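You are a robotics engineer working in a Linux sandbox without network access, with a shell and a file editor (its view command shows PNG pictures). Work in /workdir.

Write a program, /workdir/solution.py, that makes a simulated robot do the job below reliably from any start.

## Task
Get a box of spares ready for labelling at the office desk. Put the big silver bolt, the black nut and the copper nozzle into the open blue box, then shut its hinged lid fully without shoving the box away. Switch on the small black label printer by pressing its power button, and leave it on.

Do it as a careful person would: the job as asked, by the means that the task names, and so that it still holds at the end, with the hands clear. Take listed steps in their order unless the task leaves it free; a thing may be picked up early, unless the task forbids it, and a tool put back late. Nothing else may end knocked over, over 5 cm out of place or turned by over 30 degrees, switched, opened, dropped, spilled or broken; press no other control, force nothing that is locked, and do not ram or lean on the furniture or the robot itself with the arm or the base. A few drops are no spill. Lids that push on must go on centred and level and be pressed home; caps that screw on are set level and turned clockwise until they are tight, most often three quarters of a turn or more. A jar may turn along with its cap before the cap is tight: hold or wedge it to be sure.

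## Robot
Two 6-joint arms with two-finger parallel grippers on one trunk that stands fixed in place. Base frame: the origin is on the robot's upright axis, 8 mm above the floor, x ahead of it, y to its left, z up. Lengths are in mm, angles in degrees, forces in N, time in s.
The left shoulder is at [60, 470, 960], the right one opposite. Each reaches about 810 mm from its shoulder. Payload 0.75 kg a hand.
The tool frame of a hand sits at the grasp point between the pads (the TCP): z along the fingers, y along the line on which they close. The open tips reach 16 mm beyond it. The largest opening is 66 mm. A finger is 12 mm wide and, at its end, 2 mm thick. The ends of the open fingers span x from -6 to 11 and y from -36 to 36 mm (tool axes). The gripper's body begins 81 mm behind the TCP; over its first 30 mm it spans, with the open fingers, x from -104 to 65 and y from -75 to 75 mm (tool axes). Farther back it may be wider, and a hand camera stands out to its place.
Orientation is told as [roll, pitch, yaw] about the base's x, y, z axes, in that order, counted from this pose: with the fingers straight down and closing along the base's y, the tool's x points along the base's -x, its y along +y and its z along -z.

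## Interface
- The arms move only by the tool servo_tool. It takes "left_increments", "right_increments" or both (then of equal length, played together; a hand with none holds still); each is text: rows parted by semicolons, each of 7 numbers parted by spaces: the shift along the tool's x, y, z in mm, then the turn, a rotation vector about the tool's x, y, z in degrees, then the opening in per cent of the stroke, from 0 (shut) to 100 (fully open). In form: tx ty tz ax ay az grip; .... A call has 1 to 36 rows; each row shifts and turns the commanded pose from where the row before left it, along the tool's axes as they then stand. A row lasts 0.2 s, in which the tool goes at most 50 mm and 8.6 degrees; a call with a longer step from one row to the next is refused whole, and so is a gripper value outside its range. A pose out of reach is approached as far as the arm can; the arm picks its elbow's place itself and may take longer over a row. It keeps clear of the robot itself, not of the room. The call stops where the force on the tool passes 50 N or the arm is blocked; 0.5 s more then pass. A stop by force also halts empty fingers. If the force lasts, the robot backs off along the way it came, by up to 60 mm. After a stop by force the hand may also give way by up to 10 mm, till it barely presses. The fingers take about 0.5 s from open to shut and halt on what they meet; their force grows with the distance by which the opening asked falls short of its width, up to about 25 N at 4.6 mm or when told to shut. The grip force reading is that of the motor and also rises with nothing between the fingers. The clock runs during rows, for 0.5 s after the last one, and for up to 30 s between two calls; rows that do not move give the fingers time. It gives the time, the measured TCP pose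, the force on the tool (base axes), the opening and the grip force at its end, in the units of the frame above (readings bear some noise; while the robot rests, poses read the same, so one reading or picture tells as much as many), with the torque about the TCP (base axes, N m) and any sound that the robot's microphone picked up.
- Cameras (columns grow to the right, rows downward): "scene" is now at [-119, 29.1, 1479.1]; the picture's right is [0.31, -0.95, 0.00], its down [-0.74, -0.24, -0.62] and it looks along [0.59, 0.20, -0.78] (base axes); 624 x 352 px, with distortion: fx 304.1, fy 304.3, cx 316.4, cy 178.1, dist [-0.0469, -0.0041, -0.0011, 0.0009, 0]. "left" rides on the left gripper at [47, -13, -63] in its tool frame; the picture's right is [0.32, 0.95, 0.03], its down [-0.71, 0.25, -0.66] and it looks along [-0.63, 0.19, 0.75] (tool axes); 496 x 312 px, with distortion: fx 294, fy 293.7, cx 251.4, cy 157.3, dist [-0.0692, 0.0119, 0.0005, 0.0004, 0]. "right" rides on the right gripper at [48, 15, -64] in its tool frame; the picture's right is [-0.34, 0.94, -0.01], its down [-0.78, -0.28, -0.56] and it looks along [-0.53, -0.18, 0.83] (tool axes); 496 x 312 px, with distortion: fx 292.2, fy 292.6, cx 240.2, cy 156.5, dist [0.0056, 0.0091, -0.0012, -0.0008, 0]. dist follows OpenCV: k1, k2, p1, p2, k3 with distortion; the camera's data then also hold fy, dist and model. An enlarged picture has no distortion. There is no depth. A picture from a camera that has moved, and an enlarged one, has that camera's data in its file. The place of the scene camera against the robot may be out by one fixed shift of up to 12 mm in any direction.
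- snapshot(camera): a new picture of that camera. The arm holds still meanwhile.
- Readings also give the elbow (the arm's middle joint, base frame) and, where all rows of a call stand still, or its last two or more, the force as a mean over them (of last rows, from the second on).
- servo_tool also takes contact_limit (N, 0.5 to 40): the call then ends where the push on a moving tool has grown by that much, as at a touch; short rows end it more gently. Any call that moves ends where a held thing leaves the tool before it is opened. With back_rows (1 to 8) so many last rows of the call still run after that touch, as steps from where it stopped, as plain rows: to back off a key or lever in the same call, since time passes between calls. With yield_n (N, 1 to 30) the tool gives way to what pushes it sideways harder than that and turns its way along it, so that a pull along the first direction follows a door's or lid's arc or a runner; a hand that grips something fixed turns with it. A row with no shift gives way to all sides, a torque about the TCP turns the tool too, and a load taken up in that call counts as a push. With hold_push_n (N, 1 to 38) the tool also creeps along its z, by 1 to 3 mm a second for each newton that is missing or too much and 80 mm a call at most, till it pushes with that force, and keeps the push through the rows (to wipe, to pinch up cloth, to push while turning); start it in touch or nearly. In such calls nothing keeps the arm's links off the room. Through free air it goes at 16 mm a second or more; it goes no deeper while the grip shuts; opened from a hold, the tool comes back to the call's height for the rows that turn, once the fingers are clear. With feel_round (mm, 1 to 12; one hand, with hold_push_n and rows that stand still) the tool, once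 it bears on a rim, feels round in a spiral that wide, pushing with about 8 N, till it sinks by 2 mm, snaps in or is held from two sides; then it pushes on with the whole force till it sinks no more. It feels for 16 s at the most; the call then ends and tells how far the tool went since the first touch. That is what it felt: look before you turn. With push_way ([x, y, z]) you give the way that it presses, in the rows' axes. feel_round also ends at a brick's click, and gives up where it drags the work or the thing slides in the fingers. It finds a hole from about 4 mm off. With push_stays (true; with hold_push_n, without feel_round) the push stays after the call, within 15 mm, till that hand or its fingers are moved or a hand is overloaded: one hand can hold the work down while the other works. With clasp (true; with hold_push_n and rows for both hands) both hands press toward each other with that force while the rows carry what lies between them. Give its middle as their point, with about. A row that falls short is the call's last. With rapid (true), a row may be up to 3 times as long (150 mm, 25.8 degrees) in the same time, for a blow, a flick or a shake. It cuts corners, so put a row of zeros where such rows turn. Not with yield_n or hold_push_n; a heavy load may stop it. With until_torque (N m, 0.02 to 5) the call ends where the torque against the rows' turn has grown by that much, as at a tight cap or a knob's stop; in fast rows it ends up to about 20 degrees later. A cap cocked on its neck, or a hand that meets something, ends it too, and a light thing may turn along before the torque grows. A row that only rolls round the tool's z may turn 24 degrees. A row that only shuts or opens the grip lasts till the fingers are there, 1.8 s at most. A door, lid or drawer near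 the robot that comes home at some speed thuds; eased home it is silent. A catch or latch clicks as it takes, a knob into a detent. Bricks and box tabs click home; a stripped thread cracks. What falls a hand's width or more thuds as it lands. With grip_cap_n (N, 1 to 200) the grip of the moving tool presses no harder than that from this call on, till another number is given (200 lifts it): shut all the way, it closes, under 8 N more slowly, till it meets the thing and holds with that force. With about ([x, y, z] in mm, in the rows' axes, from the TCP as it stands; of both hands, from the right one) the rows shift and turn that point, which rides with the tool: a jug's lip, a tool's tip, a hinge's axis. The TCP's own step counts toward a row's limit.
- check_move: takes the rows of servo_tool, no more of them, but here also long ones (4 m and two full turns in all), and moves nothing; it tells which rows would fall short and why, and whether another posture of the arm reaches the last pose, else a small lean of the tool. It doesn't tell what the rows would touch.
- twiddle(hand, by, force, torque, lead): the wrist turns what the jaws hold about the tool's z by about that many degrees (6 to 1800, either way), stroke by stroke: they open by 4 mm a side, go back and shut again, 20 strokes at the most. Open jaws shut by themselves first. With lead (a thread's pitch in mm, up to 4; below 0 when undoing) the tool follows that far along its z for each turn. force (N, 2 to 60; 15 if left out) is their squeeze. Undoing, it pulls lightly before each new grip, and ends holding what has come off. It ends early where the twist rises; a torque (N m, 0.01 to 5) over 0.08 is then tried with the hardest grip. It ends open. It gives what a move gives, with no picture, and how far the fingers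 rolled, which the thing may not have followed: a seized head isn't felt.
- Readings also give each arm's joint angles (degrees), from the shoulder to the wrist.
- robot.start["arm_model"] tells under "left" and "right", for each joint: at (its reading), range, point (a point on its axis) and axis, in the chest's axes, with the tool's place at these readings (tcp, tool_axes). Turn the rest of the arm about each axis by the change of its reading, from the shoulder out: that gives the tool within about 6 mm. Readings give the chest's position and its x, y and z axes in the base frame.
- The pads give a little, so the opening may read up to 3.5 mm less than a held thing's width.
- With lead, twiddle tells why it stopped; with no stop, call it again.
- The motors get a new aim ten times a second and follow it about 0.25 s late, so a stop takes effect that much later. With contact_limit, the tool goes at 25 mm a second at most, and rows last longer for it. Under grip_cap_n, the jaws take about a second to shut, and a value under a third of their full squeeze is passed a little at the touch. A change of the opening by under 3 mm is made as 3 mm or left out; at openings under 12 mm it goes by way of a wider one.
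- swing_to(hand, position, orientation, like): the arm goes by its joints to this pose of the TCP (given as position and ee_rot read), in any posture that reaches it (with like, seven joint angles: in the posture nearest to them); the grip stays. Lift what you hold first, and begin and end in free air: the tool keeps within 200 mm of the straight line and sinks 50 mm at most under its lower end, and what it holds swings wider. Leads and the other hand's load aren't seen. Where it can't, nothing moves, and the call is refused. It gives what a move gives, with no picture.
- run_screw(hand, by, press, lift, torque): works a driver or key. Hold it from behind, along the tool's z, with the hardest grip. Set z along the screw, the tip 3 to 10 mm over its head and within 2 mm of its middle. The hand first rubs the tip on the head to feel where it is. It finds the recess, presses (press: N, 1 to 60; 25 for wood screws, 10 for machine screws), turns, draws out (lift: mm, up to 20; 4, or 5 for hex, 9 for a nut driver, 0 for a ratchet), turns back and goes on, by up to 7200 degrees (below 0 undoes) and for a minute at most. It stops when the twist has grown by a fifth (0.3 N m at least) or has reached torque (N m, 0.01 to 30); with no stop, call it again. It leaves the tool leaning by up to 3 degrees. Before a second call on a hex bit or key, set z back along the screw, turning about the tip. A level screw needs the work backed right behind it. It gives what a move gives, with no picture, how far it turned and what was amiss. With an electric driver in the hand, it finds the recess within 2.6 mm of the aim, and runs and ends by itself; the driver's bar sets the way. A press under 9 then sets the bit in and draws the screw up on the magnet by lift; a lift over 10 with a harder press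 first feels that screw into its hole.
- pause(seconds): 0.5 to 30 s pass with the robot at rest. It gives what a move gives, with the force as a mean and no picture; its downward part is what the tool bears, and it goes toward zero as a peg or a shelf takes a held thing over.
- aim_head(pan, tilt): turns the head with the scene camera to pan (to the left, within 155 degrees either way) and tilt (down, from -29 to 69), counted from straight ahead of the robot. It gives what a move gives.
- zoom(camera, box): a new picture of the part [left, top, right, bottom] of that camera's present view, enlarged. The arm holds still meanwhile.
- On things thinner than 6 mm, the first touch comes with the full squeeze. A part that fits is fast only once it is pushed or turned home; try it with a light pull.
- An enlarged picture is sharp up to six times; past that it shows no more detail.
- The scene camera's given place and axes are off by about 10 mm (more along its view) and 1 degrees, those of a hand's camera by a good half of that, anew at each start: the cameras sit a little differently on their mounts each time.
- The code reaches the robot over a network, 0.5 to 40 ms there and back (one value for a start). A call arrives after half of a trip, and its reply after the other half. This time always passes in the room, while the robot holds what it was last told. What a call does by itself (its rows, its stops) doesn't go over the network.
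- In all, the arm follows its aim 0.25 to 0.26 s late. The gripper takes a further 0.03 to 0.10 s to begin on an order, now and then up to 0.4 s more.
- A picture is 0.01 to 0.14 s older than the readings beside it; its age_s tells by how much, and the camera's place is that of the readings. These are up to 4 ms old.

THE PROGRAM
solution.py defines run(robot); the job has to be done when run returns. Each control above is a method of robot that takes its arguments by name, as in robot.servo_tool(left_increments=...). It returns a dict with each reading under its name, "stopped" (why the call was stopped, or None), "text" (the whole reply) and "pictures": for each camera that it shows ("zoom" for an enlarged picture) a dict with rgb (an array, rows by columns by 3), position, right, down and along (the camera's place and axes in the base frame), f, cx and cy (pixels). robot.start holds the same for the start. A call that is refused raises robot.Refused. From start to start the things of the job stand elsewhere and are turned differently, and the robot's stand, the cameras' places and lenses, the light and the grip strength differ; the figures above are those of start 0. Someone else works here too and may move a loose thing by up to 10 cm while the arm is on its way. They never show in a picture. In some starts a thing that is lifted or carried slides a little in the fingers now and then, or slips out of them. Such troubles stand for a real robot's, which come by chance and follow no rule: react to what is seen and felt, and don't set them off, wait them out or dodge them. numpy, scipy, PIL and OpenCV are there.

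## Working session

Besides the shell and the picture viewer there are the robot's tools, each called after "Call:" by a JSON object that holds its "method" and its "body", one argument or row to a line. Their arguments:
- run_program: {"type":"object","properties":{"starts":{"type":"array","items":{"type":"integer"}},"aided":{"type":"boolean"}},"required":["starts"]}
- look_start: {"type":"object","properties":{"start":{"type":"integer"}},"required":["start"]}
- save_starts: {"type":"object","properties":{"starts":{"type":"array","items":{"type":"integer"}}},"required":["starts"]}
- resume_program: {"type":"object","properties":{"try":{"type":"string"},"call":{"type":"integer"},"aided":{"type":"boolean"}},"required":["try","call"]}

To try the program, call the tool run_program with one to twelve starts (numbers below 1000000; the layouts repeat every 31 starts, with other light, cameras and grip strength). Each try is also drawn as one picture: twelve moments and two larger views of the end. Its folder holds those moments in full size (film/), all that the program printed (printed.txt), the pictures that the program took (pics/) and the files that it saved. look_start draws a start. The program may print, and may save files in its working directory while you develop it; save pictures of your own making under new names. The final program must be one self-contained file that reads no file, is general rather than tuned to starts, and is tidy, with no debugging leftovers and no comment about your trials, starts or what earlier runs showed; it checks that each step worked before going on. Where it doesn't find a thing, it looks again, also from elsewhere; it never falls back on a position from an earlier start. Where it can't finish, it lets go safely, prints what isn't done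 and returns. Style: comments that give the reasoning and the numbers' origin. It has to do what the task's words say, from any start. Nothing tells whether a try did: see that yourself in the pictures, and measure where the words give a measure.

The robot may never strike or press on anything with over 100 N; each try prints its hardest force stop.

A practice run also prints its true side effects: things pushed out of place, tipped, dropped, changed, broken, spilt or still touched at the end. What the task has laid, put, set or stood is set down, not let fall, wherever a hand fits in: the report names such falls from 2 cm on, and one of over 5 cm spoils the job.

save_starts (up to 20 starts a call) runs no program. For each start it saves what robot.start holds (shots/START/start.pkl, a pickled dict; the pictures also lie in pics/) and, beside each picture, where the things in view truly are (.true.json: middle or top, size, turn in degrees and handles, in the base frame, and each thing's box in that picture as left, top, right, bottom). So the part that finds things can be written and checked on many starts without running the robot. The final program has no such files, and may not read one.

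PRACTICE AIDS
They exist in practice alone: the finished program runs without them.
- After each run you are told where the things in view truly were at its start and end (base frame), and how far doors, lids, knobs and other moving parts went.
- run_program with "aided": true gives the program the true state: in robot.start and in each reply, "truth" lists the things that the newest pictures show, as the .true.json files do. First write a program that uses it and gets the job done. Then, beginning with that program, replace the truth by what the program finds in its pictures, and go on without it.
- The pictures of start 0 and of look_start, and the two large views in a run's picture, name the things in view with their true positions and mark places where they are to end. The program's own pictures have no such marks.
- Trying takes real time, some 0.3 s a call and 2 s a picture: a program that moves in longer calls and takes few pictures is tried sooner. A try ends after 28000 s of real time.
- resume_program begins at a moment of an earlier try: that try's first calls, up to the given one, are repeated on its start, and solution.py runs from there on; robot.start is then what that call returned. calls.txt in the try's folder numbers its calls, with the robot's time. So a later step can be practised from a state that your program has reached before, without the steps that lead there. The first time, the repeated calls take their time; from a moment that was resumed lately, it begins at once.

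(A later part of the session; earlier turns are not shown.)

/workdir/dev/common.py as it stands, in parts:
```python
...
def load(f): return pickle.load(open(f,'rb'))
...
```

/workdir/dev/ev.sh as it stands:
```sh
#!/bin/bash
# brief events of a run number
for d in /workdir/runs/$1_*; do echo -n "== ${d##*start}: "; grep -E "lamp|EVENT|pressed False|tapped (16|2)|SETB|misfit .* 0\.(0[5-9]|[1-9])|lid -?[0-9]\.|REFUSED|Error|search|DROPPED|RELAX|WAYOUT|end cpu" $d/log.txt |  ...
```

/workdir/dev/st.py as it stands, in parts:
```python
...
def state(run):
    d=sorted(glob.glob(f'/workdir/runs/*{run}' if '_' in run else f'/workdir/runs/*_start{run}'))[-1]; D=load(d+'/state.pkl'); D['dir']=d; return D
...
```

Call:
{"method": "run_program", "body": {
  "starts": [189,190,195,197,200,201,203,205,207,209,210,213],
  "aided": true
}}

```text
start 189: the program ran to its end; ended at 350 s after 245 calls; force stops 0; side effects: none; picture: runs/041_start189/film.png
truly, at the start (base frame, mm): hex bolt middle [454.0, -10.0, 772.0], turned -62.0 degrees; lunch box middle [597.0, 156.0, 775.0], turned -166.0 degrees; hex nut middle [303.0, 218.0, 763.0], turned 168.0 degrees; gas nozzle middle [513.0, -53.0, 784.0], turned -133.0 degrees; lunch box lid middle [624.0, 54.0, 859.0], turned to 105.0 degrees (shut 0.0, open 105.0); label printer power button middle [738.0, -244.0, 838.0], slid to -0.0 (shut 0.0, open 2.0); delivery note middle [255.0, 386.0, 756.0], its own corners [[127.0, 387.0, 755.0], [211.0, 266.0, 755.0], [383.0, 386.0, 755.0], [299.0, 507.0, 755.0]], 100% lying open
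truly, at the end (base frame, mm): hex bolt middle [603.0, 139.0, 775.0], turned -1.0 degrees; lunch box middle [599.0, 156.0, 775.0], turned -166.0 degrees; gas nozzle middle [590.0, 185.0, 788.0], turned -76.0 degrees; lunch box lid middle [598.0, 158.0, 819.0], turned to -0.0 degrees (shut 0.0, open 105.0); label printer power button middle [743.0, -243.0, 838.0], slid to -0.0 (shut 0.0, open 2.0)
truly, parts that move: lunch box lid turns from 0 (shut) to 105 (open) degrees: 105 at the start, -0 to 105 on the way, -0 at the end; label printer power button slides from 0 (shut) to 2 (open) mm: -0 at the start, -0 to 2 on the way, -0 at the end
Setback: the fingers did not get the bolt
Setback: the bolt has slipped out
The job is done.

start 190: the program ran to its end; ended at 252 s after 199 calls; force stops 0; side effects: none; picture: runs/041_start190/film.png
truly, at the start (base frame, mm): hex bolt middle [289.0, -146.0, 763.0], turned 54.0 degrees; lunch box middle [468.0, -337.0, 770.0], turned 179.0 degrees; hex nut middle [385.0, -30.0, 755.0], turned -132.0 degrees; gas nozzle middle [236.0, -410.0, 778.0], turned -104.0 degrees; lunch box lid middle [467.0, -457.0, 865.0], turned to 105.0 degrees (shut 0.0, open 105.0); label printer middle [308.0, -600.0, 812.0], turned -89.0 degrees
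truly, at the end (base frame, mm): lunch box middle [468.0, -338.0, 770.0], turned 179.0 degrees; lunch box lid middle [468.0, -335.0, 819.0], turned to -0.0 degrees (shut 0.0, open 105.0); label printer power button middle [222.0, -637.0, 830.0], slid to -0.0 (shut 0.0, open 2.0); label printer middle [308.0, -600.0, 812.0], turned -88.0 degrees
truly, parts that move: lunch box lid turns from 0 (shut) to 105 (open) degrees: 105 at the start, -0 to 105 on the way, -0 at the end; label printer power button slides from 0 (shut) to 2 (open) mm: -0 at the start, -0 to 2 on the way, -0 at the end
The job is done.

start 195: the program ran to its end; ended at 364 s after 224 calls; force stops 0; side effects: none; picture: runs/041_start195/film.png
truly, at the start (base frame, mm): hex bolt middle [321.0, 137.0, 759.0], turned -138.0 degrees; lunch box middle [395.0, 248.0, 764.0], turned 155.0 degrees; hex nut middle [376.0, 84.0, 751.0], turned 27.0 degrees; gas nozzle middle [477.0, 57.0, 773.0], turned 178.0 degrees; lunch box lid middle [349.0, 152.0, 848.0], turned to 105.0 degrees (shut 0.0, open 105.0); label printer power button middle [630.0, -145.0, 827.0], slid to -0.0 (shut 0.0, open 2.0)
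truly, at the end (base frame, mm): hex bolt middle [399.0, 263.0, 763.0], turned -48.0 degrees; lunch box middle [395.0, 248.0, 764.0], turned 155.0 degrees; hex nut middle [345.0, 237.0, 755.0], turned -117.0 degrees; lunch box lid middle [396.0, 250.0, 807.0], turned to -0.0 degrees (shut 0.0, open 105.0); label printer power button middle [634.0, -146.0, 827.0], slid to -0.0 (shut 0.0, open 2.0)
truly, parts that move: lunch box lid turns from 0 (shut) to 105 (open) degrees: 105 at the start, -0 to 105 on the way, -0 at the end; label printer power button slides from 0 (shut) to 2 (open) mm: -0 at the start, -0 to 1.6 on the way, -0 at the end
The job is done.

start 197: the program ran to its end; ended at 339 s after 238 calls; force stops 0; side effects: none; picture: runs/041_start197/film.png
truly, at the start (base frame, mm): hex bolt middle [446.0, 4.0, 770.0], turned -58.0 degrees; lunch box middle [651.0, 184.0, 776.0], turned -44.0 degrees; hex nut middle [382.0, 182.0, 762.0], turned 108.0 degrees; gas nozzle middle [569.0, 61.0, 785.0], turned 83.0 degrees; lunch box lid middle [732.0, 268.0, 869.0], turned to 105.0 degrees (shut 0.0, open 105.0); label printer power button middle [728.0, -176.0, 837.0], slid to -0.0 (shut 0.0, open 2.0); delivery note middle [318.0, 295.0, 754.0], its own corners [[191.0, 276.0, 754.0], [293.0, 169.0, 754.0], [445.0, 314.0, 754.0], [342.0, 421.0, 754.0]], 100% lying open; stack of paper middle [506.0, 516.0, 766.0], turned -128.0 degrees
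truly, at the end (base frame, mm): hex bolt middle [654.0, 186.0, 774.0], turned -87.0 degrees; lunch box middle [653.0, 184.0, 776.0], turned -44.0 degrees; gas nozzle middle [603.0, 232.0, 789.0], turned 103.0 degrees; lunch box lid middle [651.0, 182.0, 824.0], turned to -0.0 degrees (shut 0.0, open 105.0); label printer power button middle [728.0, -177.0, 837.0], slid to -0.0 (shut 0.0, open 2.0)
truly, parts that move: lunch box lid turns from 0 (shut) to 105 (open) degrees: 105 at the start, -0 to 105 on the way, -0 at the end; label printer power button slides from 0 (shut) to 2 (open) mm: -0 at the start, -0 to 1.2 on the way, -0 at the end
Setback: the bolt has been moved
The job is done.

start 200: the program ran to its end; ended at 345 s after 232 calls; force stops 0; side effects: none; picture: runs/041_start200/film.png
truly, at the start (base frame, mm): hex bolt middle [374.0, 71.0, 764.0], turned 99.0 degrees; lunch box middle [570.0, 199.0, 769.0], turned 37.0 degrees; hex nut middle [275.0, 232.0, 757.0], turned 53.0 degrees; gas nozzle middle [480.0, -37.0, 777.0], turned 151.0 degrees; lunch box lid middle [507.0, 284.0, 853.0], turned to 105.0 degrees (shut 0.0, open 105.0); label printer power button middle [684.0, -113.0, 832.0], slid to -0.0 (shut 0.0, open 2.0); delivery note middle [184.0, 408.0, 750.0], its own corners [[56.0, 394.0, 749.0], [154.0, 283.0, 749.0], [311.0, 422.0, 749.0], [214.0, 533.0, 749.0]], 100% lying open
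truly, at the end (base frame, mm): hex bolt middle [539.0, 176.0, 768.0], turned 164.0 degrees; lunch box middle [570.0, 200.0, 769.0], turned 37.0 degrees; hex nut middle [631.0, 227.0, 761.0], turned -40.0 degrees; gas nozzle middle [538.0, 138.0, 781.0], turned 96.0 degrees; lunch box lid middle [571.0, 198.0, 812.0], turned to -0.0 degrees (shut 0.0, open 105.0); label printer power button middle [690.0, -112.0, 832.0], slid to -0.0 (shut 0.0, open 2.0)
truly, parts that move: lunch box lid turns from 0 (shut) to 105 (open) degrees: 105 at the start, -0 to 105 on the way, -0 at the end; label printer power button slides from 0 (shut) to 2 (open) mm: -0 at the start, -0 to 1.1 on the way, -0 at the end
The job is done.

start 201: the program ran to its end; ended at 295 s after 208 calls; force stops 0; side effects: none; picture: runs/041_start201/film.png
truly, at the start (base frame, mm): hex bolt middle [264.0, 730.0, 775.0], turned 130.0 degrees; lunch box middle [170.0, 950.0, 780.0], turned 173.0 degrees; hex nut middle [154.0, 776.0, 767.0], turned 36.0 degrees; gas nozzle middle [344.0, 886.0, 789.0], turned 74.0 degrees; lunch box lid middle [157.0, 842.0, 866.0], turned to 105.0 degrees (shut 0.0, open 105.0); label printer power button middle [455.0, 763.0, 842.0], slid to -0.0 (shut 0.0, open 2.0)
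truly, at the end (base frame, mm): hex bolt middle [172.0, 965.0, 779.0], turned 149.0 degrees; lunch box middle [170.0, 950.0, 780.0], turned 173.0 degrees; gas nozzle middle [109.0, 974.0, 793.0], turned -19.0 degrees; lunch box lid middle [170.0, 952.0, 824.0], turned to -0.0 degrees (shut 0.0, open 105.0); label printer power button middle [457.0, 764.0, 842.0], slid to -0.0 (shut 0.0, open 2.0)
truly, parts that move: lunch box lid turns from 0 (shut) to 105 (open) degrees: 105 at the start, -0 to 105 on the way, -0 at the end; label printer power button slides from 0 (shut) to 2 (open) mm: -0 at the start, -0 to 2 on the way, -0 at the end
The job is done.

start 203: the program ran to its end; ended at 307 s after 233 calls; force stops 0; side effects: none; picture: runs/041_start203/film.png
truly, at the start (base frame, mm): hex bolt middle [580.0, -370.0, 774.0], turned -87.0 degrees; lunch box middle [639.0, -609.0, 782.0], turned 106.0 degrees; hex nut middle [683.0, -344.0, 767.0], turned -39.0 degrees; gas nozzle middle [440.0, -574.0, 790.0], turned -94.0 degrees; lunch box lid middle [525.0, -640.0, 874.0], turned to 105.0 degrees (shut 0.0, open 105.0); label printer middle [309.0, -780.0, 824.0], turned -153.0 degrees
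truly, at the end (base frame, mm): lunch box middle [638.0, -608.0, 782.0], turned 106.0 degrees; lunch box lid middle [641.0, -608.0, 829.0], turned to -0.0 degrees (shut 0.0, open 105.0); label printer power button middle [238.0, -718.0, 842.0], slid to -0.0 (shut 0.0, open 2.0); label printer middle [309.0, -780.0, 824.0], turned -153.0 degrees
truly, parts that move: lunch box lid turns from 0 (shut) to 105 (open) degrees: 105 at the start, -0 to 105 on the way, -0 at the end; label printer power button slides from 0 (shut) to 2 (open) mm: -0 at the start, -0 to 2 on the way, -0 at the end
Setback: the bolt has been moved
The job is done.

start 205: the program ran to its end; ended at 248 s after 204 calls; force stops 0; side effects: none; picture: runs/041_start205/film.png
truly, at the start (base frame, mm): hex bolt middle [463.0, 533.0, 774.0], turned 158.0 degrees; lunch box middle [589.0, 685.0, 780.0], turned -108.0 degrees; hex nut middle [438.0, 752.0, 766.0], turned 49.0 degrees; gas nozzle middle [566.0, 440.0, 787.0], turned -136.0 degrees; lunch box lid middle [697.0, 651.0, 869.0], turned to 105.0 degrees (shut 0.0, open 105.0); label printer power button middle [666.0, 450.0, 841.0], slid to -0.0 (shut 0.0, open 2.0)
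truly, at the end (base frame, mm): hex bolt middle [560.0, 651.0, 778.0], turned -135.0 degrees; lunch box middle [590.0, 685.0, 780.0], turned -108.0 degrees; hex nut middle [627.0, 744.0, 770.0], turned 2.0 degrees; gas nozzle middle [572.0, 735.0, 791.0], turned 167.0 degrees; lunch box lid middle [588.0, 686.0, 826.0], turned to -0.0 degrees (shut 0.0, open 105.0); label printer power button middle [666.0, 450.0, 841.0], slid to -0.0 (shut 0.0, open 2.0)
truly, parts that move: lunch box lid turns from 0 (shut) to 105 (open) degrees: 105 at the start, -0 to 105 on the way, -0 at the end; label printer power button slides from 0 (shut) to 2 (open) mm: -0 at the start, -0 to 2 on the way, -0 at the end
The job is done.

start 207: the program ran to its end; ended at 328 s after 235 calls; force stops 0; side effects: none; picture: runs/041_start207/film.png
truly, at the start (base frame, mm): hex bolt middle [305.0, 168.0, 756.0], turned -13.0 degrees; lunch box middle [492.0, 257.0, 763.0], turned -141.0 degrees; hex nut middle [267.0, 285.0, 749.0], turned -68.0 degrees; gas nozzle middle [467.0, 70.0, 771.0], turned -175.0 degrees; lunch box lid middle [560.0, 175.0, 847.0], turned to 105.0 degrees (shut 0.0, open 105.0); label printer power button middle [650.0, -170.0, 825.0], slid to -0.0 (shut 0.0, open 2.0); delivery note middle [197.0, 429.0, 743.0], its own corners [[69.0, 424.0, 742.0], [159.0, 307.0, 742.0], [325.0, 435.0, 742.0], [235.0, 552.0, 742.0]], 100% lying open
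truly, at the end (base frame, mm): lunch box middle [495.0, 255.0, 763.0], turned -141.0 degrees; lunch box lid middle [493.0, 257.0, 806.0], turned to -0.0 degrees (shut 0.0, open 105.0); label printer power button middle [656.0, -169.0, 825.0], slid to -0.0 (shut 0.0, open 2.0)
truly, parts that move: lunch box lid turns from 0 (shut) to 105 (open) degrees: 105 at the start, -0 to 105 on the way, -0 at the end; label printer power button slides from 0 (shut) to 2 (open) mm: -0 at the start, -0 to 2 on the way, -0 at the end
Setback: the nut has slipped out
The job is done.

start 209: the program ran to its end; ended at 439 s after 283 calls; force stops 0; side effects: none; picture: runs/041_start209/film.png
truly, at the start (base frame, mm): hex bolt middle [203.0, -606.0, 775.0], turned -95.0 degrees; lunch box middle [424.0, -756.0, 779.0], turned -141.0 degrees; hex nut middle [415.0, -528.0, 767.0], turned -126.0 degrees; lunch box lid middle [491.0, -840.0, 864.0], turned to 105.0 degrees (shut 0.0, open 105.0); delivery note middle [552.0, -425.0, 759.0], its own corners [[539.0, -297.0, 759.0], [427.0, -394.0, 759.0], [565.0, -552.0, 759.0], [677.0, -455.0, 759.0]], 100% lying open
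truly, at the end (base frame, mm): lunch box middle [425.0, -757.0, 779.0], turned -141.0 degrees; lunch box lid middle [423.0, -755.0, 823.0], turned to -0.0 degrees (shut 0.0, open 105.0); label printer power button middle [60.0, -886.0, 842.0], slid to -0.0 (shut 0.0, open 2.0); delivery note middle [552.0, -425.0, 759.0], its own corners [[539.0, -297.0, 759.0], [427.0, -394.0, 759.0], [565.0, -552.0, 759.0], [677.0, -455.0, 759.0]], 100% lying open
truly, parts that move: lunch box lid turns from 0 (shut) to 105 (open) degrees: 105 at the start, -0 to 105 on the way, -0 at the end; label printer power button slides from 0 (shut) to 2 (open) mm: -0 at the start, -0 to 1.5 on the way, -0 at the end
Setback: the bolt has been moved
Setback: the nozzle is not in the box yet
The job is done.

start 210: the program ran to its end; ended at 420 s after 274 calls; force stops 0; side effects: none; picture: runs/041_start210/film.png
truly, at the start (base frame, mm): hex bolt middle [509.0, -118.0, 764.0], turned -132.0 degrees; lunch box middle [591.0, 53.0, 770.0], turned -63.0 degrees; hex nut middle [304.0, 124.0, 756.0], turned 177.0 degrees; gas nozzle middle [580.0, -201.0, 780.0], turned -122.0 degrees; lunch box lid middle [694.0, 106.0, 861.0], turned to 105.0 degrees (shut 0.0, open 105.0); label printer power button middle [711.0, -236.0, 831.0], slid to -0.0 (shut 0.0, open 2.0); delivery note middle [308.0, 289.0, 749.0], its own corners [[179.0, 288.0, 748.0], [266.0, 168.0, 748.0], [436.0, 291.0, 748.0], [350.0, 411.0, 748.0]], 100% lying open
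truly, at the end (base frame, mm): hex bolt middle [578.0, 46.0, 769.0], turned -74.0 degrees; lunch box middle [591.0, 53.0, 770.0], turned -63.0 degrees; hex nut middle [610.0, 104.0, 761.0], turned 172.0 degrees; gas nozzle middle [621.0, -10.0, 784.0], turned 158.0 degrees; lunch box lid middle [589.0, 51.0, 817.0], turned to -0.0 degrees (shut 0.0, open 105.0); label printer power button middle [711.0, -236.0, 831.0], slid to -0.0 (shut 0.0, open 2.0)
truly, parts that move: lunch box lid turns from 0 (shut) to 105 (open) degrees: 105 at the start, -0 to 105 on the way, -0 at the end; label printer power button slides from 0 (shut) to 2 (open) mm: -0 at the start, -0 to 2 on the way, -0 at the end
Setback: the bolt has slipped out
Setback: the bolt is not in the box yet
The job is done.

start 213: the program ran to its end; ended at 333 s after 228 calls; force stops 0; side effects: none; picture: runs/041_start213/film.png
truly, at the start (base frame, mm): hex bolt middle [356.0, 146.0, 755.0], turned 11.0 degrees; lunch box middle [602.0, 148.0, 763.0], turned -85.0 degrees; hex nut middle [363.0, 292.0, 748.0], turned 157.0 degrees; gas nozzle middle [402.0, 85.0, 769.0], turned 112.0 degrees; lunch box lid middle [722.0, 159.0, 858.0], turned to 105.0 degrees (shut 0.0, open 105.0); label printer power button middle [597.0, -190.0, 823.0], slid to -0.0 (shut 0.0, open 2.0); delivery note middle [260.0, 434.0, 741.0], its own corners [[132.0, 439.0, 740.0], [212.0, 315.0, 740.0], [388.0, 429.0, 740.0], [308.0, 553.0, 740.0]], 100% lying open
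truly, at the end (base frame, mm): hex bolt middle [633.0, 191.0, 759.0], turned 87.0 degrees; lunch box middle [604.0, 147.0, 763.0], turned -85.0 degrees; hex nut middle [583.0, 186.0, 752.0], turned 77.0 degrees; gas nozzle middle [588.0, 102.0, 773.0], turned 90.0 degrees; lunch box lid middle [601.0, 147.0, 812.0], turned to -0.0 degrees (shut 0.0, open 105.0); label printer power button middle [601.0, -189.0, 823.0], slid to -0.0 (shut 0.0, open 2.0)
truly, parts that move: lunch box lid turns from 0 (shut) to 105 (open) degrees: 105 at the start, -0 to 105 on the way, -0 at the end; label printer power button slides from 0 (shut) to 2 (open) mm: -0 at the start, -0 to 2 on the way, -0 at the end
The job is done.
```

```bash
cd /workdir && bash dev/ev.sh 041; cat dev/zdebug.py
```

```text
== 189: 42 ! pick the fingers did not get the bolt;57 stopped in row 7 (left hand): the held thing left the tool; the commanded pose is now the measured one None;57 ! follow the bolt has slipped out;163 lid 3.3/3.3;184 click;189 lid -0.1/-0.1;198 lid 0.6/0.3;201 lid -0.4/-0.1;216 lamp False -0.00;232 click;232 RELAX [ 8.1 0.7 14.6];241 lamp True 0.28;245 end cpu 47.71281811 MB 191;
== 190: 150 lid 2.9/2.9;164 click;169 lid -0.7/-0.7;178 lamp False 0.00;190 click;190 RELAX [-6.2 9.5 21.5];196 lamp True 0.32;199 end cpu 34.864767896 MB 186;
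== 195: 47 WAYOUT [-10. -15. 3.];146 lid 2.9/2.9;159 click;164 lid 0.7/0.7;194 lamp False 0.01;214 click;214 RELAX [-4.8 -5. 17. ];221 lamp True 0.40;224 end cpu 47.674781518 MB 188;
== 197: 13 search box MB 153;42 ! inspect the bolt has been moved;160 lid 3.7/3.7;178 click;183 lid 0.4/0.4;209 lamp False -0.00;226 click;226 RELAX [-18.7 -10. 16.6];235 lamp True 0.44;238 end cpu 48.481573183 MB 193;
== 200: 156 lid 3.5/3.5;171 click;178 lid 1.2/1.2;187 lid 0.1/0.6;203 lamp False -0.00;223 click;223 RELAX [-0.9 -4.5 13.8];229 lamp True 0.21;232 end cpu 52.935089932 MB 197;
== 201: 146 lid 2.8/2.8;166 click;173 lid 0.8/0.8;182 lamp False 0.00;197 click;197 RELAX [-2.9 -2.4 18.3];204 lamp True 0.29;208 end cpu 35.135389481 MB 187;
== 203: 40 ! last_look the bolt has been moved;56 WAYOUT [-15. 10. 3.];175 lid 2.8/2.8;195 click;202 lid 0.3/0.3;209 lamp False 0.01;222 click;222 RELAX [-1.5 4.5 17.3];228 lamp True 0.41;233 end cpu 38.576966991 MB 187;
== 205: 148 lid 3.2/3.2;166 click;172 lid 1.0/1.0;177 lamp False -0.00;192 click;192 RELAX [-0.7 0.7 16.4];199 lamp True 0.46;204 end cpu 29.537996344 MB 236;
== 207: 75 stopped in row 6 (left hand): the held thing left the tool; the commanded pose is now the measured one None;75 ! follow the nut has slipped out;162 lid 3.7/3.7;177 click;183 lid 0.6/0.6;209 lamp False -0.00;224 click;224 RELAX [-2.3 0.8 16.8];232 lamp True 0.25;235 end cpu 45.04596362 MB 192;
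== 209: 12 search nozzle MB 186;22 search bolt MB 186;99 ! inspect the bolt has been moved;185 ! pack the nozzle is not in the box yet;231 lid 2.9/2.9;246 click;251 lid -0.7/-0.7;258 lamp False 0.01;272 click;272 RELAX [ 1.5 4.5 18.7];280 lamp True 0.40;283 end cpu 139.676320992 MB 289;
== 210: 55 stopped in row 17 (right hand): the held thing left the tool; the commanded pose is now the measured one None;55 ! follow the bolt has slipped out;55 ! pack the bolt is not in the box yet;56 search bolt MB 188;207 lid 2.8/2.8;226 click;233 lid 0.7/0.7;247 lamp False 0.01;262 click;262 RELAX [-3. 0.7 14.9];270 lamp True 0.29;274 end cpu 53.368212116 MB 238;
== 213: 157 lid 2.8/2.8;168 click;175 lid 0.6/0.6;185 lid 1.1/1.1;198 lamp False -0.00;217 click;217 RELAX [-2.8 -1.7 14.5];223 lamp True 0.34;228 end cpu 38.092700042 MB 243;


# ---- dev only
import pickle, time, traceback
_run = run
def run(robot):
    np.set_printoptions(precision=1, suppress=True, linewidth=200)
    L = open('log.txt', 'w', buffering=1); T = {}; D = {'views': [], 'calls': []}; J = []; now = [0.0]
    NAMES={'box':'lunch box','printer':'label printer','bolt':'hex bolt','nut':'hex nut','nozzle':'gas nozzle'}
    def log(*a): print('%3d %5.0f' % (len(D['calls']), now[0]), *a, file=L)
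    def note(r):
        for t in r.get('truth', []):
            o = T.get(t['name'])
            if o and not (J and any(a.opening == 0 and a.width > 5 for a in J[0].arms.values()) and t['name'][:3] in 'hex gas') and (length(np.subtract(o['centre'], t['centre'])) > 2 or o.get('now') != t.get('now')): log('   TRUTH', t['name'], o['centre'], '->', t['centre'], 'yaw', t.get('yaw'), 'tilt', t.get('tilt'), t.get('now', ''))
            T[t['name']] = t
    def slim(r): return {**r, 'pictures': {c: {a: b for a, b in p.items() if a != 'rgb'} for c, p in r.get('pictures', {}).items()}}
    class R:
        start = robot.start; Refused = robot.Refused
        def __getattr__(s, n):
            def call(**k):
                try: r = getattr(robot, n)(**k)
                except robot.Refused as e: log('   REFUSED', n, e); D['calls'].append((n, k, None)); raise
                note(r); now[0] = r.get('time_s', now[0])
                D['calls'].append((n, k, slim(r)))
                if r.get('stopped') or r.get('heard'): log('   EVENT', n, r.get('stopped'), r.get('heard'))
                return r
            return call
    note(robot.start); D['start'] = slim(robot.start)
    def brief(a): return getattr(a, 'name', None) or (a if isinstance(a, str) else getattr(getattr(a, 'part', None), 'name', ''))
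    def hook(cls, name, before=None, after=None):
        if not hasattr(cls, name): return
        f = getattr(cls, name)
        def g(*a, **k):
            if before: before(*a, **k)
            try: r = f(*a, **k)
            except Setback as e:
                if not hasattr(e, 'logged'): e.logged = 1; log('  SETBACK in', name, e)
                raise
            if after: after(r, *a, **k)
            return r
        setattr(cls, name, g)
    for n in ('pack', 'pick', 'put', 'swing_lid', 'raise_lid', 'latch_lid', 'shut_lid', 'switch_on', 'search', 'take_back', 'inspect', 'last_look', 'park', 'check_tray', 'relay'):
        if hasattr(Job, n): hook(Job, n, before=lambda s, *a, n=n, **k: log(n, *map(brief, a), 'MB', __import__('resource').getrusage(0).ru_maxrss // 1024))
    views = []; hook(Scout, 'clear_the_view', before=J.append)
    def pic(v, s, *a, **k): v.no = len(D['calls']); v.marks = []; views.append(dict(no=v.no, camera=v.camera, readings=v.readings, unknowns=v.unknowns, screens=v.screens, T=dict(T), unhidden=np.packbits(v.unhidden), marks=v.marks))
    hook(Scout, 'picture', after=pic)
    def desc(s): return s.view.camera[0].upper() + ' v%.2f m%.2f w%.2f d%.2f c%.2f g%.2f z%.1f' % (s.seen, s.match, s.worst, s.detail, s.colour, s.ground, s.surprise)
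    def mark(s, ok):
        if hasattr(s, 'weights') and len(s.weights) == len(s.points) and hasattr(s.view, 'marks'): s.view.marks.append((s.edges + s.normals * s.misses(s.values)[:, None], s.weights / max(s.weights.max(), 1e-9), ok))
    def acc(r, w, th, s, *a, **k):
        if th.name == 'fingers': return
        if th.sighting is not s: return log('    DROPPED', th.name, desc(s))
        t = T.get(NAMES[th.name]); mark(s, True)
        log('    +', th.name, 'up' if getattr(th.shape, 'standing', 0) else '', desc(s), np.r_[th.origin, th.place[3]].round().astype(int), 'lid %.1f/%.1f' % (s.values[LID], th.place[LID]) if th.name == 'box' else '', 's%.3f' % (th.size[0] * th.size[1]), 'tied' if w.ties and w.ties[-1][1][0] == th.place_unknowns[0] else 'new', 'err %s' % (th.origin - np.r_[t['centre'][:2], t['foot_top_z'][0]]) if t else '')
    hook(World, 'accept', after=acc)
    G = globals(); c0 = G['confirm']; k0 = G['candidates']
    def confirm(w, v, th, *a, **k):
        s = c0(w, v, th, *a, **k)
        if s is not th.sighting and s.seen > 0.1: log('    -', th.name, desc(s)); mark(s, False)
        return s
    def candidates(w, v, th, *a, **k):
        c = k0(w, v, th, *a, **k); log('    ?', th.name, *['%s %s |' % (desc(s), s.values[[0, 1, 3]]) for s in c[:2]])
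        for s in c[:1]: mark(s, False)
        return c
    G['confirm'] = confirm; G['candidates'] = candidates
    hook(Arm, 'grip', after=lambda r, a, o: o == 0 and log('    grip', a.hand, a.width))
    hook(Arm, 'reach', after=lambda r, a, tcp, ax: log('    reach', r, tcp, 'off', a.pose[0] - tcp, 'F', a.force))
    hook(Arm, '_learn', before=lambda a, j: not a.trim.any() and log('      first', forward(a.hand, j)[0] - a.pose[0]))
    hook(Arm, 'relax', before=lambda a: log('    RELAX', a.force))
    hook(Planner, 'way_out', after=lambda r, *a: r.any() and log('    WAYOUT', r))
    hook(World, 'box_misfit', after=lambda r, w, v: log('    misfit', v.camera, '%.3f' % r))
    hook(Job, 'lamp_is_lit', after=lambda r, j, *a, **k: log('    lamp', r, getattr(j, 'green', '')))
    hook(Planner, 'lid_sweep', after=lambda p, *a: log('    sweep', p and (p.hand, round(p.cost), getattr(p,'spot',''))))
    pressing = []
    hook(Arm, 'press', before=lambda a, tcp, *x, **k: pressing.append(tcp), after=lambda r, *x, **k: (pressing.clear(), log('    pressed', r)))
    hook(Arm, 'lever', before=lambda a, tcp, *x, **k: pressing.append(tcp), after=lambda r, *x, **k: pressing.clear())
    hook(Planner, 'button_press', after=lambda p, *a: log('    button', p and (p.hand, round(p.cost), getattr(p,'spin',''), round(p.opening))))
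    hook(Arm, 'follow', after=lambda r, a, *x, **k: pressing and log('      at', a.pose[0] - pressing[0], 'F', a.force))
    hook(Planner, 'transfer', after=lambda g, *a, **k: log('    plan', g and '%s c%.0f+%.0f tilt %.0f/%.0f %s %s' % (g.hand, g.cost, g.release.cost, np.degrees(np.arccos(-g.axes[2, 2])), np.degrees(np.arccos(-g.release.axes[2, 2])), 'up' if g.release.shape.standing else 'lying', g.release.place.round())))
    try: _run(R())
    except Exception: log(traceback.format_exc()); print(traceback.format_exc()[-600:])
    log('end cpu', time.process_time(), 'MB', __import__('resource').getrusage(0).ru_maxrss // 1024)
    w = J[0].world
    D['world'] = dict(values=w.values, guesses=w.guesses, spreads=w.spreads, covariance=np.float32(w.covariance))
    pickle.dump({v['no']: v.pop('marks') for v in views}, open('marks.pkl', 'wb'))
    D['views'] = views
    pickle.dump(D, open('state.pkl', 'wb'))
```

```bash
cd /workdir && cat src/a_head.py src/j_job.py
```

```text
"""Pack bolt, nut and nozzle into the blue box, shut its lid and switch the label printer on.

The arms and cameras are some degrees off, so nothing is taken from a single picture. Each thing
has a simple 3-D shape whose outline is fitted to pictures, and all outlines together give the
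things' places, the desk's height and the errors of the arms and cameras. Moves are chosen from
many candidates by reach and clearance, and each step is checked by grip, sound or picture.

Lengths are in mm, angles in degrees, forces in N.
"""
import copy
import itertools
import types

import cv2
import numpy as np
from scipy.linalg import block_diag, eigvalsh
from scipy.sparse.csgraph import dijkstra
from scipy.spatial.transform import Rotation

UP = np.array([0.0, 0.0, 1.0])
HANDS = ("left", "right")


class Setback(Exception):
    """A step did not work. The hand is safe, and the step may be tried again."""


# ---------------------------------------------------------------------------- the job

class Job(Scout):
    """The steps of the job. Each one checks its result, and raises a Setback if that is amiss."""

    def __init__(self, robot):
        super().__init__(robot)
        self.misfit_limit = 0.08
        self.handled = set()  # parts that a hand has already set down once
        self.overview = None  # a picture of the desk, for finding bare spots on it

    def attempt(self, step, *arguments, tries):
        for _ in range(tries):
            try:
                step(*arguments)
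                return True
            except (Setback, self.robot.Refused, np.linalg.LinAlgError) as setback:
                print(f"Setback: {setback}")
        return False

    def inspect(self, hand, thing, distances, points=None, **options):
        """Get a thing's exact place from near by. `points` are those of it that matter most."""
        self.calibrate(hand, thing if thing is self.world.printer else self.world.box)
        for factor in (1, 1.6):
            view = self.hand_picture(hand, thing.corners() if points is None else points,
                                     factor * np.array(distances), **{"but": [thing], **options})
            before = thing.origin
            if self.resight(view, thing):
                if length(thing.origin - before) > 35:
                    raise Setback(f"the {thing.name} has been moved")
                return view
        thing.forget()
        raise Setback(f"the {thing.name} is not where it was")

    def last_look(self, view, thing):
        """How far a thing is off its known place, just before the hand goes in."""
        before = thing.origin
        sighting = confirm(self.world, view, thing)
        if sighting is not thing.sighting and sighting.seen > 0.5 and sighting.match < 0.45:
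            if not discover(self.world, view, thing, before, SHIFTED):
                thing.forget()
        if not thing.found or length(thing.origin - before) > 6:
            raise Setback(f"the {thing.name} has been moved")
        return thing.origin - before

    def check_box(self, hand):
        """Make sure that the box is still in place, when the hand is too near to see all of it."""
        box, before = self.world.box, self.world.box.origin
        misfit = max(map(self.world.box_misfit, (self.picture(hand), self.head_picture(before, 200))))
        if misfit > self.misfit_limit:
            self.inspect(hand, box, (280, 360))
            if length(box.origin - before) < 6:
                self.misfit_limit = 1.5 * misfit  # it was the light, then
            raise Setback("the box seemed out of place")

    def choose_grip(self, part, hands):
        """A grip with which the part goes into the box; failing that, to a better spot on the desk."""
        planner = self.planner
        grip = planner.transfer(hands, part, planner.in_box(part))
        if grip is None or (grip.cost + grip.release.cost > 70 and part not in self.handled):
            if self.overview is None:
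                self.withdraw(HANDS)
                self.overview = self.head_picture(self.world.box.origin, 450)
            spots = planner.on_desk(part, self.overview)
            grip = planner.transfer(hands, part, spots, grip.cost + grip.release.cost - 50 if grip else np.inf) or grip
            grip = grip or planner.transfer(hands, part, spots, makeshift=True)
        if grip is None:
            raise Setback(f"there is no way to take the {part.name}")
        return grip

    def pick(self, grip):
        arm, part = self.arms[grip.hand], grip.part
        arm.grip(grip.opening)
        self.travel(grip.hand, grip.hover)
        grip.tcp = grip.tcp + self.last_look(self.picture(grip.hand), part)
        part.forget()
        if arm.reach(grip.tcp, grip.axes):
            arm.grip(0.0)
        if arm.opening == 0 and arm.spans(part):
            arm.held, shift = grip, self.planner.way_out(grip)
            if shift.any():
                arm.line(grip.tcp + shift, grip.axes, step=5.0)
                grip.tcp = grip.tcp + shift * [1, 1, 0]
        else:
            arm.grip(max(grip.opening, arm.width + 8))
        arm.line(grip.tcp + APPROACH * grip.way, grip.axes)
        grip.hover = arm.joints
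        if not arm.held:
            raise Setback(f"the fingers did not get the {part.name}")

    def set_down(self, arm, pose):
        """Lower the held part along a planned way, let go where it touches, and draw back."""
        arm.reach(pose.tcp + UP, pose.axes)
        # A part that has slid in the fingers touches early; the rim would stop it 40 mm short.
        if length(arm.pose[0] - pose.tcp) < 28:
            arm.grip(pose.opening)
        arm.line(pose.tcp + APPROACH * pose.way, pose.axes)
        return not arm.held

    def put(self, grip):
        arm, part = self.arms[grip.hand], grip.part
        self.find(self.world.box)
        # A plan serves once; after a setback the box may stand elsewhere.
        release, grip.release = grip.release or self.planner.best_release(grip, self.planner.in_box(part)), None
        if release is None:
            raise Setback(f"there is no way to put the {part.name} into the box")
        self.travel(grip.hand, release.hover)
        self.check_box(grip.hand)
        if not self.set_down(arm, release):
            self.inspect(grip.hand, self.world.box, (280, 360))
            raise Setback(f"something is in the way of the {part.name}")
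        part.suppose(release.shape, release.place)
        self.handled.add(part)

    def take_back(self, grip):
        self.travel(grip.hand, grip.hover)
        self.set_down(self.arms[grip.hand], grip)

    def let_go(self, grip):
        """As a last resort, lower a held part where it is until it rests, and open the hand."""
        arm = self.arms[grip.hand]
        tcp, axes = arm.pose
        for drop in np.arange(10, tcp[2] - grip.tcp[2] + 10, 10):
            if not arm.line(tcp - drop * UP, axes) or arm.rests:
                break
        arm.relax()
        arm.grip(grip.opening)
        arm.line(tcp, axes)

    def check_tray(self, hand, part):
        """See that a part just let go is in the tray. Shiny parts may not be recognised there."""
        world, box = self.world, self.world.box
        floor = box.origin + (ring(1, 0) * [90, 55, 0] + 15 * UP) @ box.axes.T
        view = self.inspect(hand, box, (250, 310), points=np.vstack([floor, part.corners()[::3]]), but=[part] + world.parts)
        for other in world.parts:
            if other.in_tray:
                self.resight(view, other)

    def pack(self, part):
        world = self.world
        self.find(world.box)
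        self.find(part)
        if part.in_tray:
            return
        if world.box.place[LID] < LID_FALLS:
            raise Setback("the lid has fallen shut")
        grip = self.choose_grip(part, nearer_hands(world.box.origin))
        self.inspect(grip.hand, part, (160, 200), wish=lambda joints: 0.1 * length(joints - grip.hover))
        grip = self.choose_grip(part, [grip.hand])
        self.pick(grip)
        for way_to_part_with_it in (self.put, self.take_back, self.let_go):
            for _ in range(3):
                if self.arms[grip.hand].held:
                    self.attempt(way_to_part_with_it, grip, tries=1)
        if not part.in_tray:
            raise Setback(f"the {part.name} is not in the box yet")
        self.check_tray(grip.hand, part)
        if not part.in_tray:
            raise Setback(f"the {part.name} lies beside the box")

    @staticmethod
    def best_plan(planner, hands, thing):
        plan = best_of(map(planner, hands))
        if plan is None:
            if len(hands) > 1:
                thing.forget()  # it may have been seen amiss
            raise Setback(f"there is no way to get at the {thing.name}")
        return plan

    def swing_lid(self):
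        box = self.world.box
        hand = self.best_plan(self.planner.lid_sweep, HANDS, box).hand
        self.inspect(hand, box, (300, 380))
        plan, arm = self.best_plan(self.planner.lid_sweep, [hand], box), self.arms[hand]
        self.travel(hand, plan.path[0])
        self.check_box(hand)
        arm.follow([posture for a, b in zip(plan.path, plan.path[1:]) for posture in np.linspace(a, b, 3)[1:]])
        box.suppose(box.shape, np.r_[box.place[:LID], Box.AJAR])
        self.inspect(hand, box, (300, 380), floor=200)

    def shut_lid(self):
        box = self.world.box
        self.find(box)
        if box.place[LID] > 60:
            self.swing_lid()
        if box.place[LID] > 60:
            raise Setback("the lid still stands open")
        hand = self.best_plan(self.planner.lid_press, HANDS, box).hand
        if box.sighting.view.camera != hand:
            self.inspect(hand, box, (300, 380))
        plan, arm = self.best_plan(self.planner.lid_press, [hand], box), self.arms[hand]
        arm.grip(0.0)
        self.travel(hand, plan.hover)
        self.check_box(hand)
        clicked = arm.press(plan.tcp, plan.axes, -UP, np.r_[-8:16:3, 16:110:5], 8)
        box.suppose(box.shape, np.r_[box.place[:LID], 0.0])
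        self.inspect(hand, box, (300, 380), facing=unit(0.6 * UP - box.axes[:, 1]))
        # On its latch the lid rests at 2.5 to 3 degrees; a picture tells the angle to about 1.
        if box.place[LID] > (3.5 if clicked else 1.5):
            raise Setback("the lid is not latched")

    def lamp_is_lit(self, hand, **options):
        """Look at the printer's front from near by, which also tells just where its button is."""
        printer = self.world.printer
        lamp, around = (Printer.LAMP + np.vstack([ring(radius, 0) for radius in radii]) @ turn(0, 90.0)
                        for radii in ((2, 4, 6, 8), (20,)))
        front = np.vstack([around, [(x, Printer.FRONT, z) for x in (-64, 0, 64) for z in (45, 130)]])
        view = self.inspect(hand, printer, (230, 290), points=printer.origin + front @ printer.axes.T,
                            facing=unit(0.4 * UP - printer.axes[:, 1]), **options)

        def greenness(spots):
            pixels = view.project(printer.origin + spots @ printer.axes.T, *self.world.camera(view))[0]
            if printer.sighting.detail < 0.6 or view.in_sight(pixels).mean() < 0.6:
                raise Setback("the printer's front is not in sight")
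            column, row = np.round(pixels[view.in_sight(pixels)]).astype(int).T
            return view.greenness[row, column]

        self.green = np.percentile(greenness(lamp), 80) - np.median(greenness(around))
        return self.green > 0.1

    def switch_on(self):
        printer = self.world.printer
        self.find(printer)
        plan = self.best_plan(self.planner.button_press, HANDS, printer)
        hand, arm = plan.hand, self.arms[plan.hand]
        if printer.sighting.view.camera != hand:
            self.inspect(hand, printer, (320, 400), facing=unit(UP - printer.axes[:, 1]), floor=100)
        if self.lamp_is_lit(hand, wish=lambda joints: 0.1 * length(joints - plan.hover)):
            return
        plan = self.best_plan(self.planner.button_press, [hand], printer)
        arm.grip(plan.opening)
        self.travel(hand, plan.hover)
        self.last_look(self.head_picture(printer.origin + 65 * UP, 160), printer)
        arm.lever(plan.tcp, plan.axes, plan.pivot, plan.hinge)
        if not self.lamp_is_lit(hand):
            raise Setback("the printer's lamp is dark")

    def work(self):
        """Take the steps in their order, as far as they succeed. Gives what is left undone."""
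        world, later = self.world, ["the lid is not shut", "the printer is not switched on"]
        self.attempt(self.clear_the_view, tries=3)
        for thing in world.things:
            self.attempt(self.find, thing, tries=1)
        outside = world.parts
        for tries in (5, 3):  # a part may be easier to get at once the others are gone
            outside = [part for part in outside if not self.attempt(self.pack, part, tries=tries)]
        if outside:
            return [f"the {part.name} is not in the box" for part in outside] + later
        if not self.attempt(self.shut_lid, tries=5):
            return later
        return [] if self.attempt(self.switch_on, tries=7) else later[1:]


def run(robot):
    job = Job(robot)
    undone = job.work()
    for hand in HANDS:
        if not job.attempt(job.withdraw, [hand], tries=3):
            undone.append(f"the {hand} arm is not folded away")
    print("Not done: " + "; ".join(undone) + "." if undone else "The job is done.")
```

```bash
cd /workdir && cat > dev/inbox.py <<'E'
import sys, glob, pickle, numpy as np
sys.path.insert(0,'/workdir')
for d in sorted(glob.glob('/workdir/runs/%s_*' % sys.argv[1])):
    D = pickle.load(open(d+'/state.pkl','rb'))
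    T = {}
    for i,(n,k,r) in enumerate(D['calls']):
        for t in (r or {}).get('truth', []): T[t['name']] = (i,t)
    b = T['lunch box'][1]; a = np.radians(b['yaw']); R = np.array([[np.cos(a), np.sin(a)],[-np.sin(a), np.cos(a)]])
    print(d[-8:], [(n[4:], T[n][0], (R @ (np.array(T[n][1]['centre'][:2]) - b['centre'][:2])).round().astype(int).tolist(), T[n][1].get('tilt')) for n in ('hex bolt','hex nut','gas nozzle')])
E
python dev/inbox.py 041; grep -nE "plan|pack|pick|put|SETB|search" runs/041_start209/log.txt | cut -c1-130; ls runs/041_start209; cat runs/041_start209/printed.txt
```

```text
start189 [('bolt', 244, [0, 17], 0), ('nut', 244, [-43, -12], 0), ('nozzle', 244, [2, -30], 0)]
start190 [('bolt', 198, [-2, 38], 0), ('nut', 198, [-42, -36], 0), ('nozzle', 198, [70, -19], 0)]
start195 [('bolt', 223, [3, -15], 0), ('nut', 223, [41, 31], 0), ('nozzle', 223, [-61, 31], 0)]
start197 [('bolt', 237, [-1, 2], 0), ('nut', 237, [-42, -33], 0), ('nozzle', 237, [-69, 0], 0)]
start200 [('bolt', 231, [-39, -1], 0), ('nut', 231, [65, -15], 0), ('nozzle', 231, [-63, -30], 0)]
start201 [('bolt', 207, [0, -15], 0), ('nut', 207, [39, 31], 0), ('nozzle', 207, [63, -16], 0)]
start203 [('bolt', 232, [41, -3], 0), ('nut', 232, [-42, -14], 0), ('nozzle', 232, [-1, -16], 0)]
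start205 [('bolt', 203, [42, -18], 0), ('nut', 203, [-68, 17], 0), ('nozzle', 203, [-42, -33], 0)]
start207 [('bolt', 234, [-1, -15], 0), ('nut', 234, [-37, 31], 0), ('nozzle', 234, [-63, 1], 0)]
start209 [('bolt', 282, [-3, 15], 0), ('nut', 282, [36, -14], 0), ('nozzle', 249, [-64, -32], 90)]
start210 [('bolt', 273, [0, -15], 0), ('nut', 273, [-37, 40], 0), ('nozzle', 273, [70, -2], 0)]
start213 [('bolt', 227, [-41, 33], 0), ('nut', 227, [-41, -18], 0), ('nozzle', 227, [43, -20], 0)]
10: 12    11 search nozzle   MB 186
20: 22    27 search bolt   MB 186
80: 96   120 pack bolt MB 197
81: 96   120     plan right c43+5 tilt 23/23 lying [ 429. -769.    3.   32.    0.]
87: 99   128   SETBACK in inspect the bolt has been moved
88: 99   128 pack bolt MB 197
89: 99   128     plan right c1+5 tilt 0/12 lying [ 429. -769.    3.   61.    0.]
93:103   133     plan right c-0+5 tilt 0/12 lying [ 429. -769.    3.   61.    0.]
94:103   133 pick bolt MB 197
100:111   143 put bolt MB 197
113:130   165 pack nut MB 197
114:130   165     plan right c4+12 tilt 0/10 up [ 380. -770.    3.  105.    0.]
117:133   171     plan right c3+12 tilt 0/10 up [ 380. -770.    3.  105.    0.]
118:133   171 pick nut MB 197
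124:144   183 put nut MB 197
135:157   202 pack nozzle MB 197
136:157   202     plan right c33+73 tilt 61/0 lying [ 450. -695.    3.  180.    0.]
139:162   223     plan right c2+1 tilt 0/0 up [ 340. -558.   -0. -125.    0.]
142:165   229     plan right c34+72 tilt 61/0 lying [ 449. -695.    3.  180.    0.]
143:165   229     plan right c-0+1 tilt 0/0 up [ 339. -559.   -0. -125.    0.]
144:165   229 pick nozzle MB 289
150:176   254 put nozzle MB 289
156:185   269   SETBACK in pack the nozzle is not in the box yet
157:185   269 pack nozzle MB 289
158:185   269     plan right c32+72 tilt 60/0 lying [ 449. -695.    3.  180.    0.]
161:189   290     plan right c32+72 tilt 60/0 lying [ 449. -695.    3.  180.    0.]
162:189   290 pick nozzle MB 289
168:198   322 put nozzle MB 289
calls.txt
film
film.png
log.txt
marks.pkl
pics
printed.txt
solution.py
state.pkl
Setback: the bolt has been moved
Setback: the nozzle is not in the box yet
The job is done.
```

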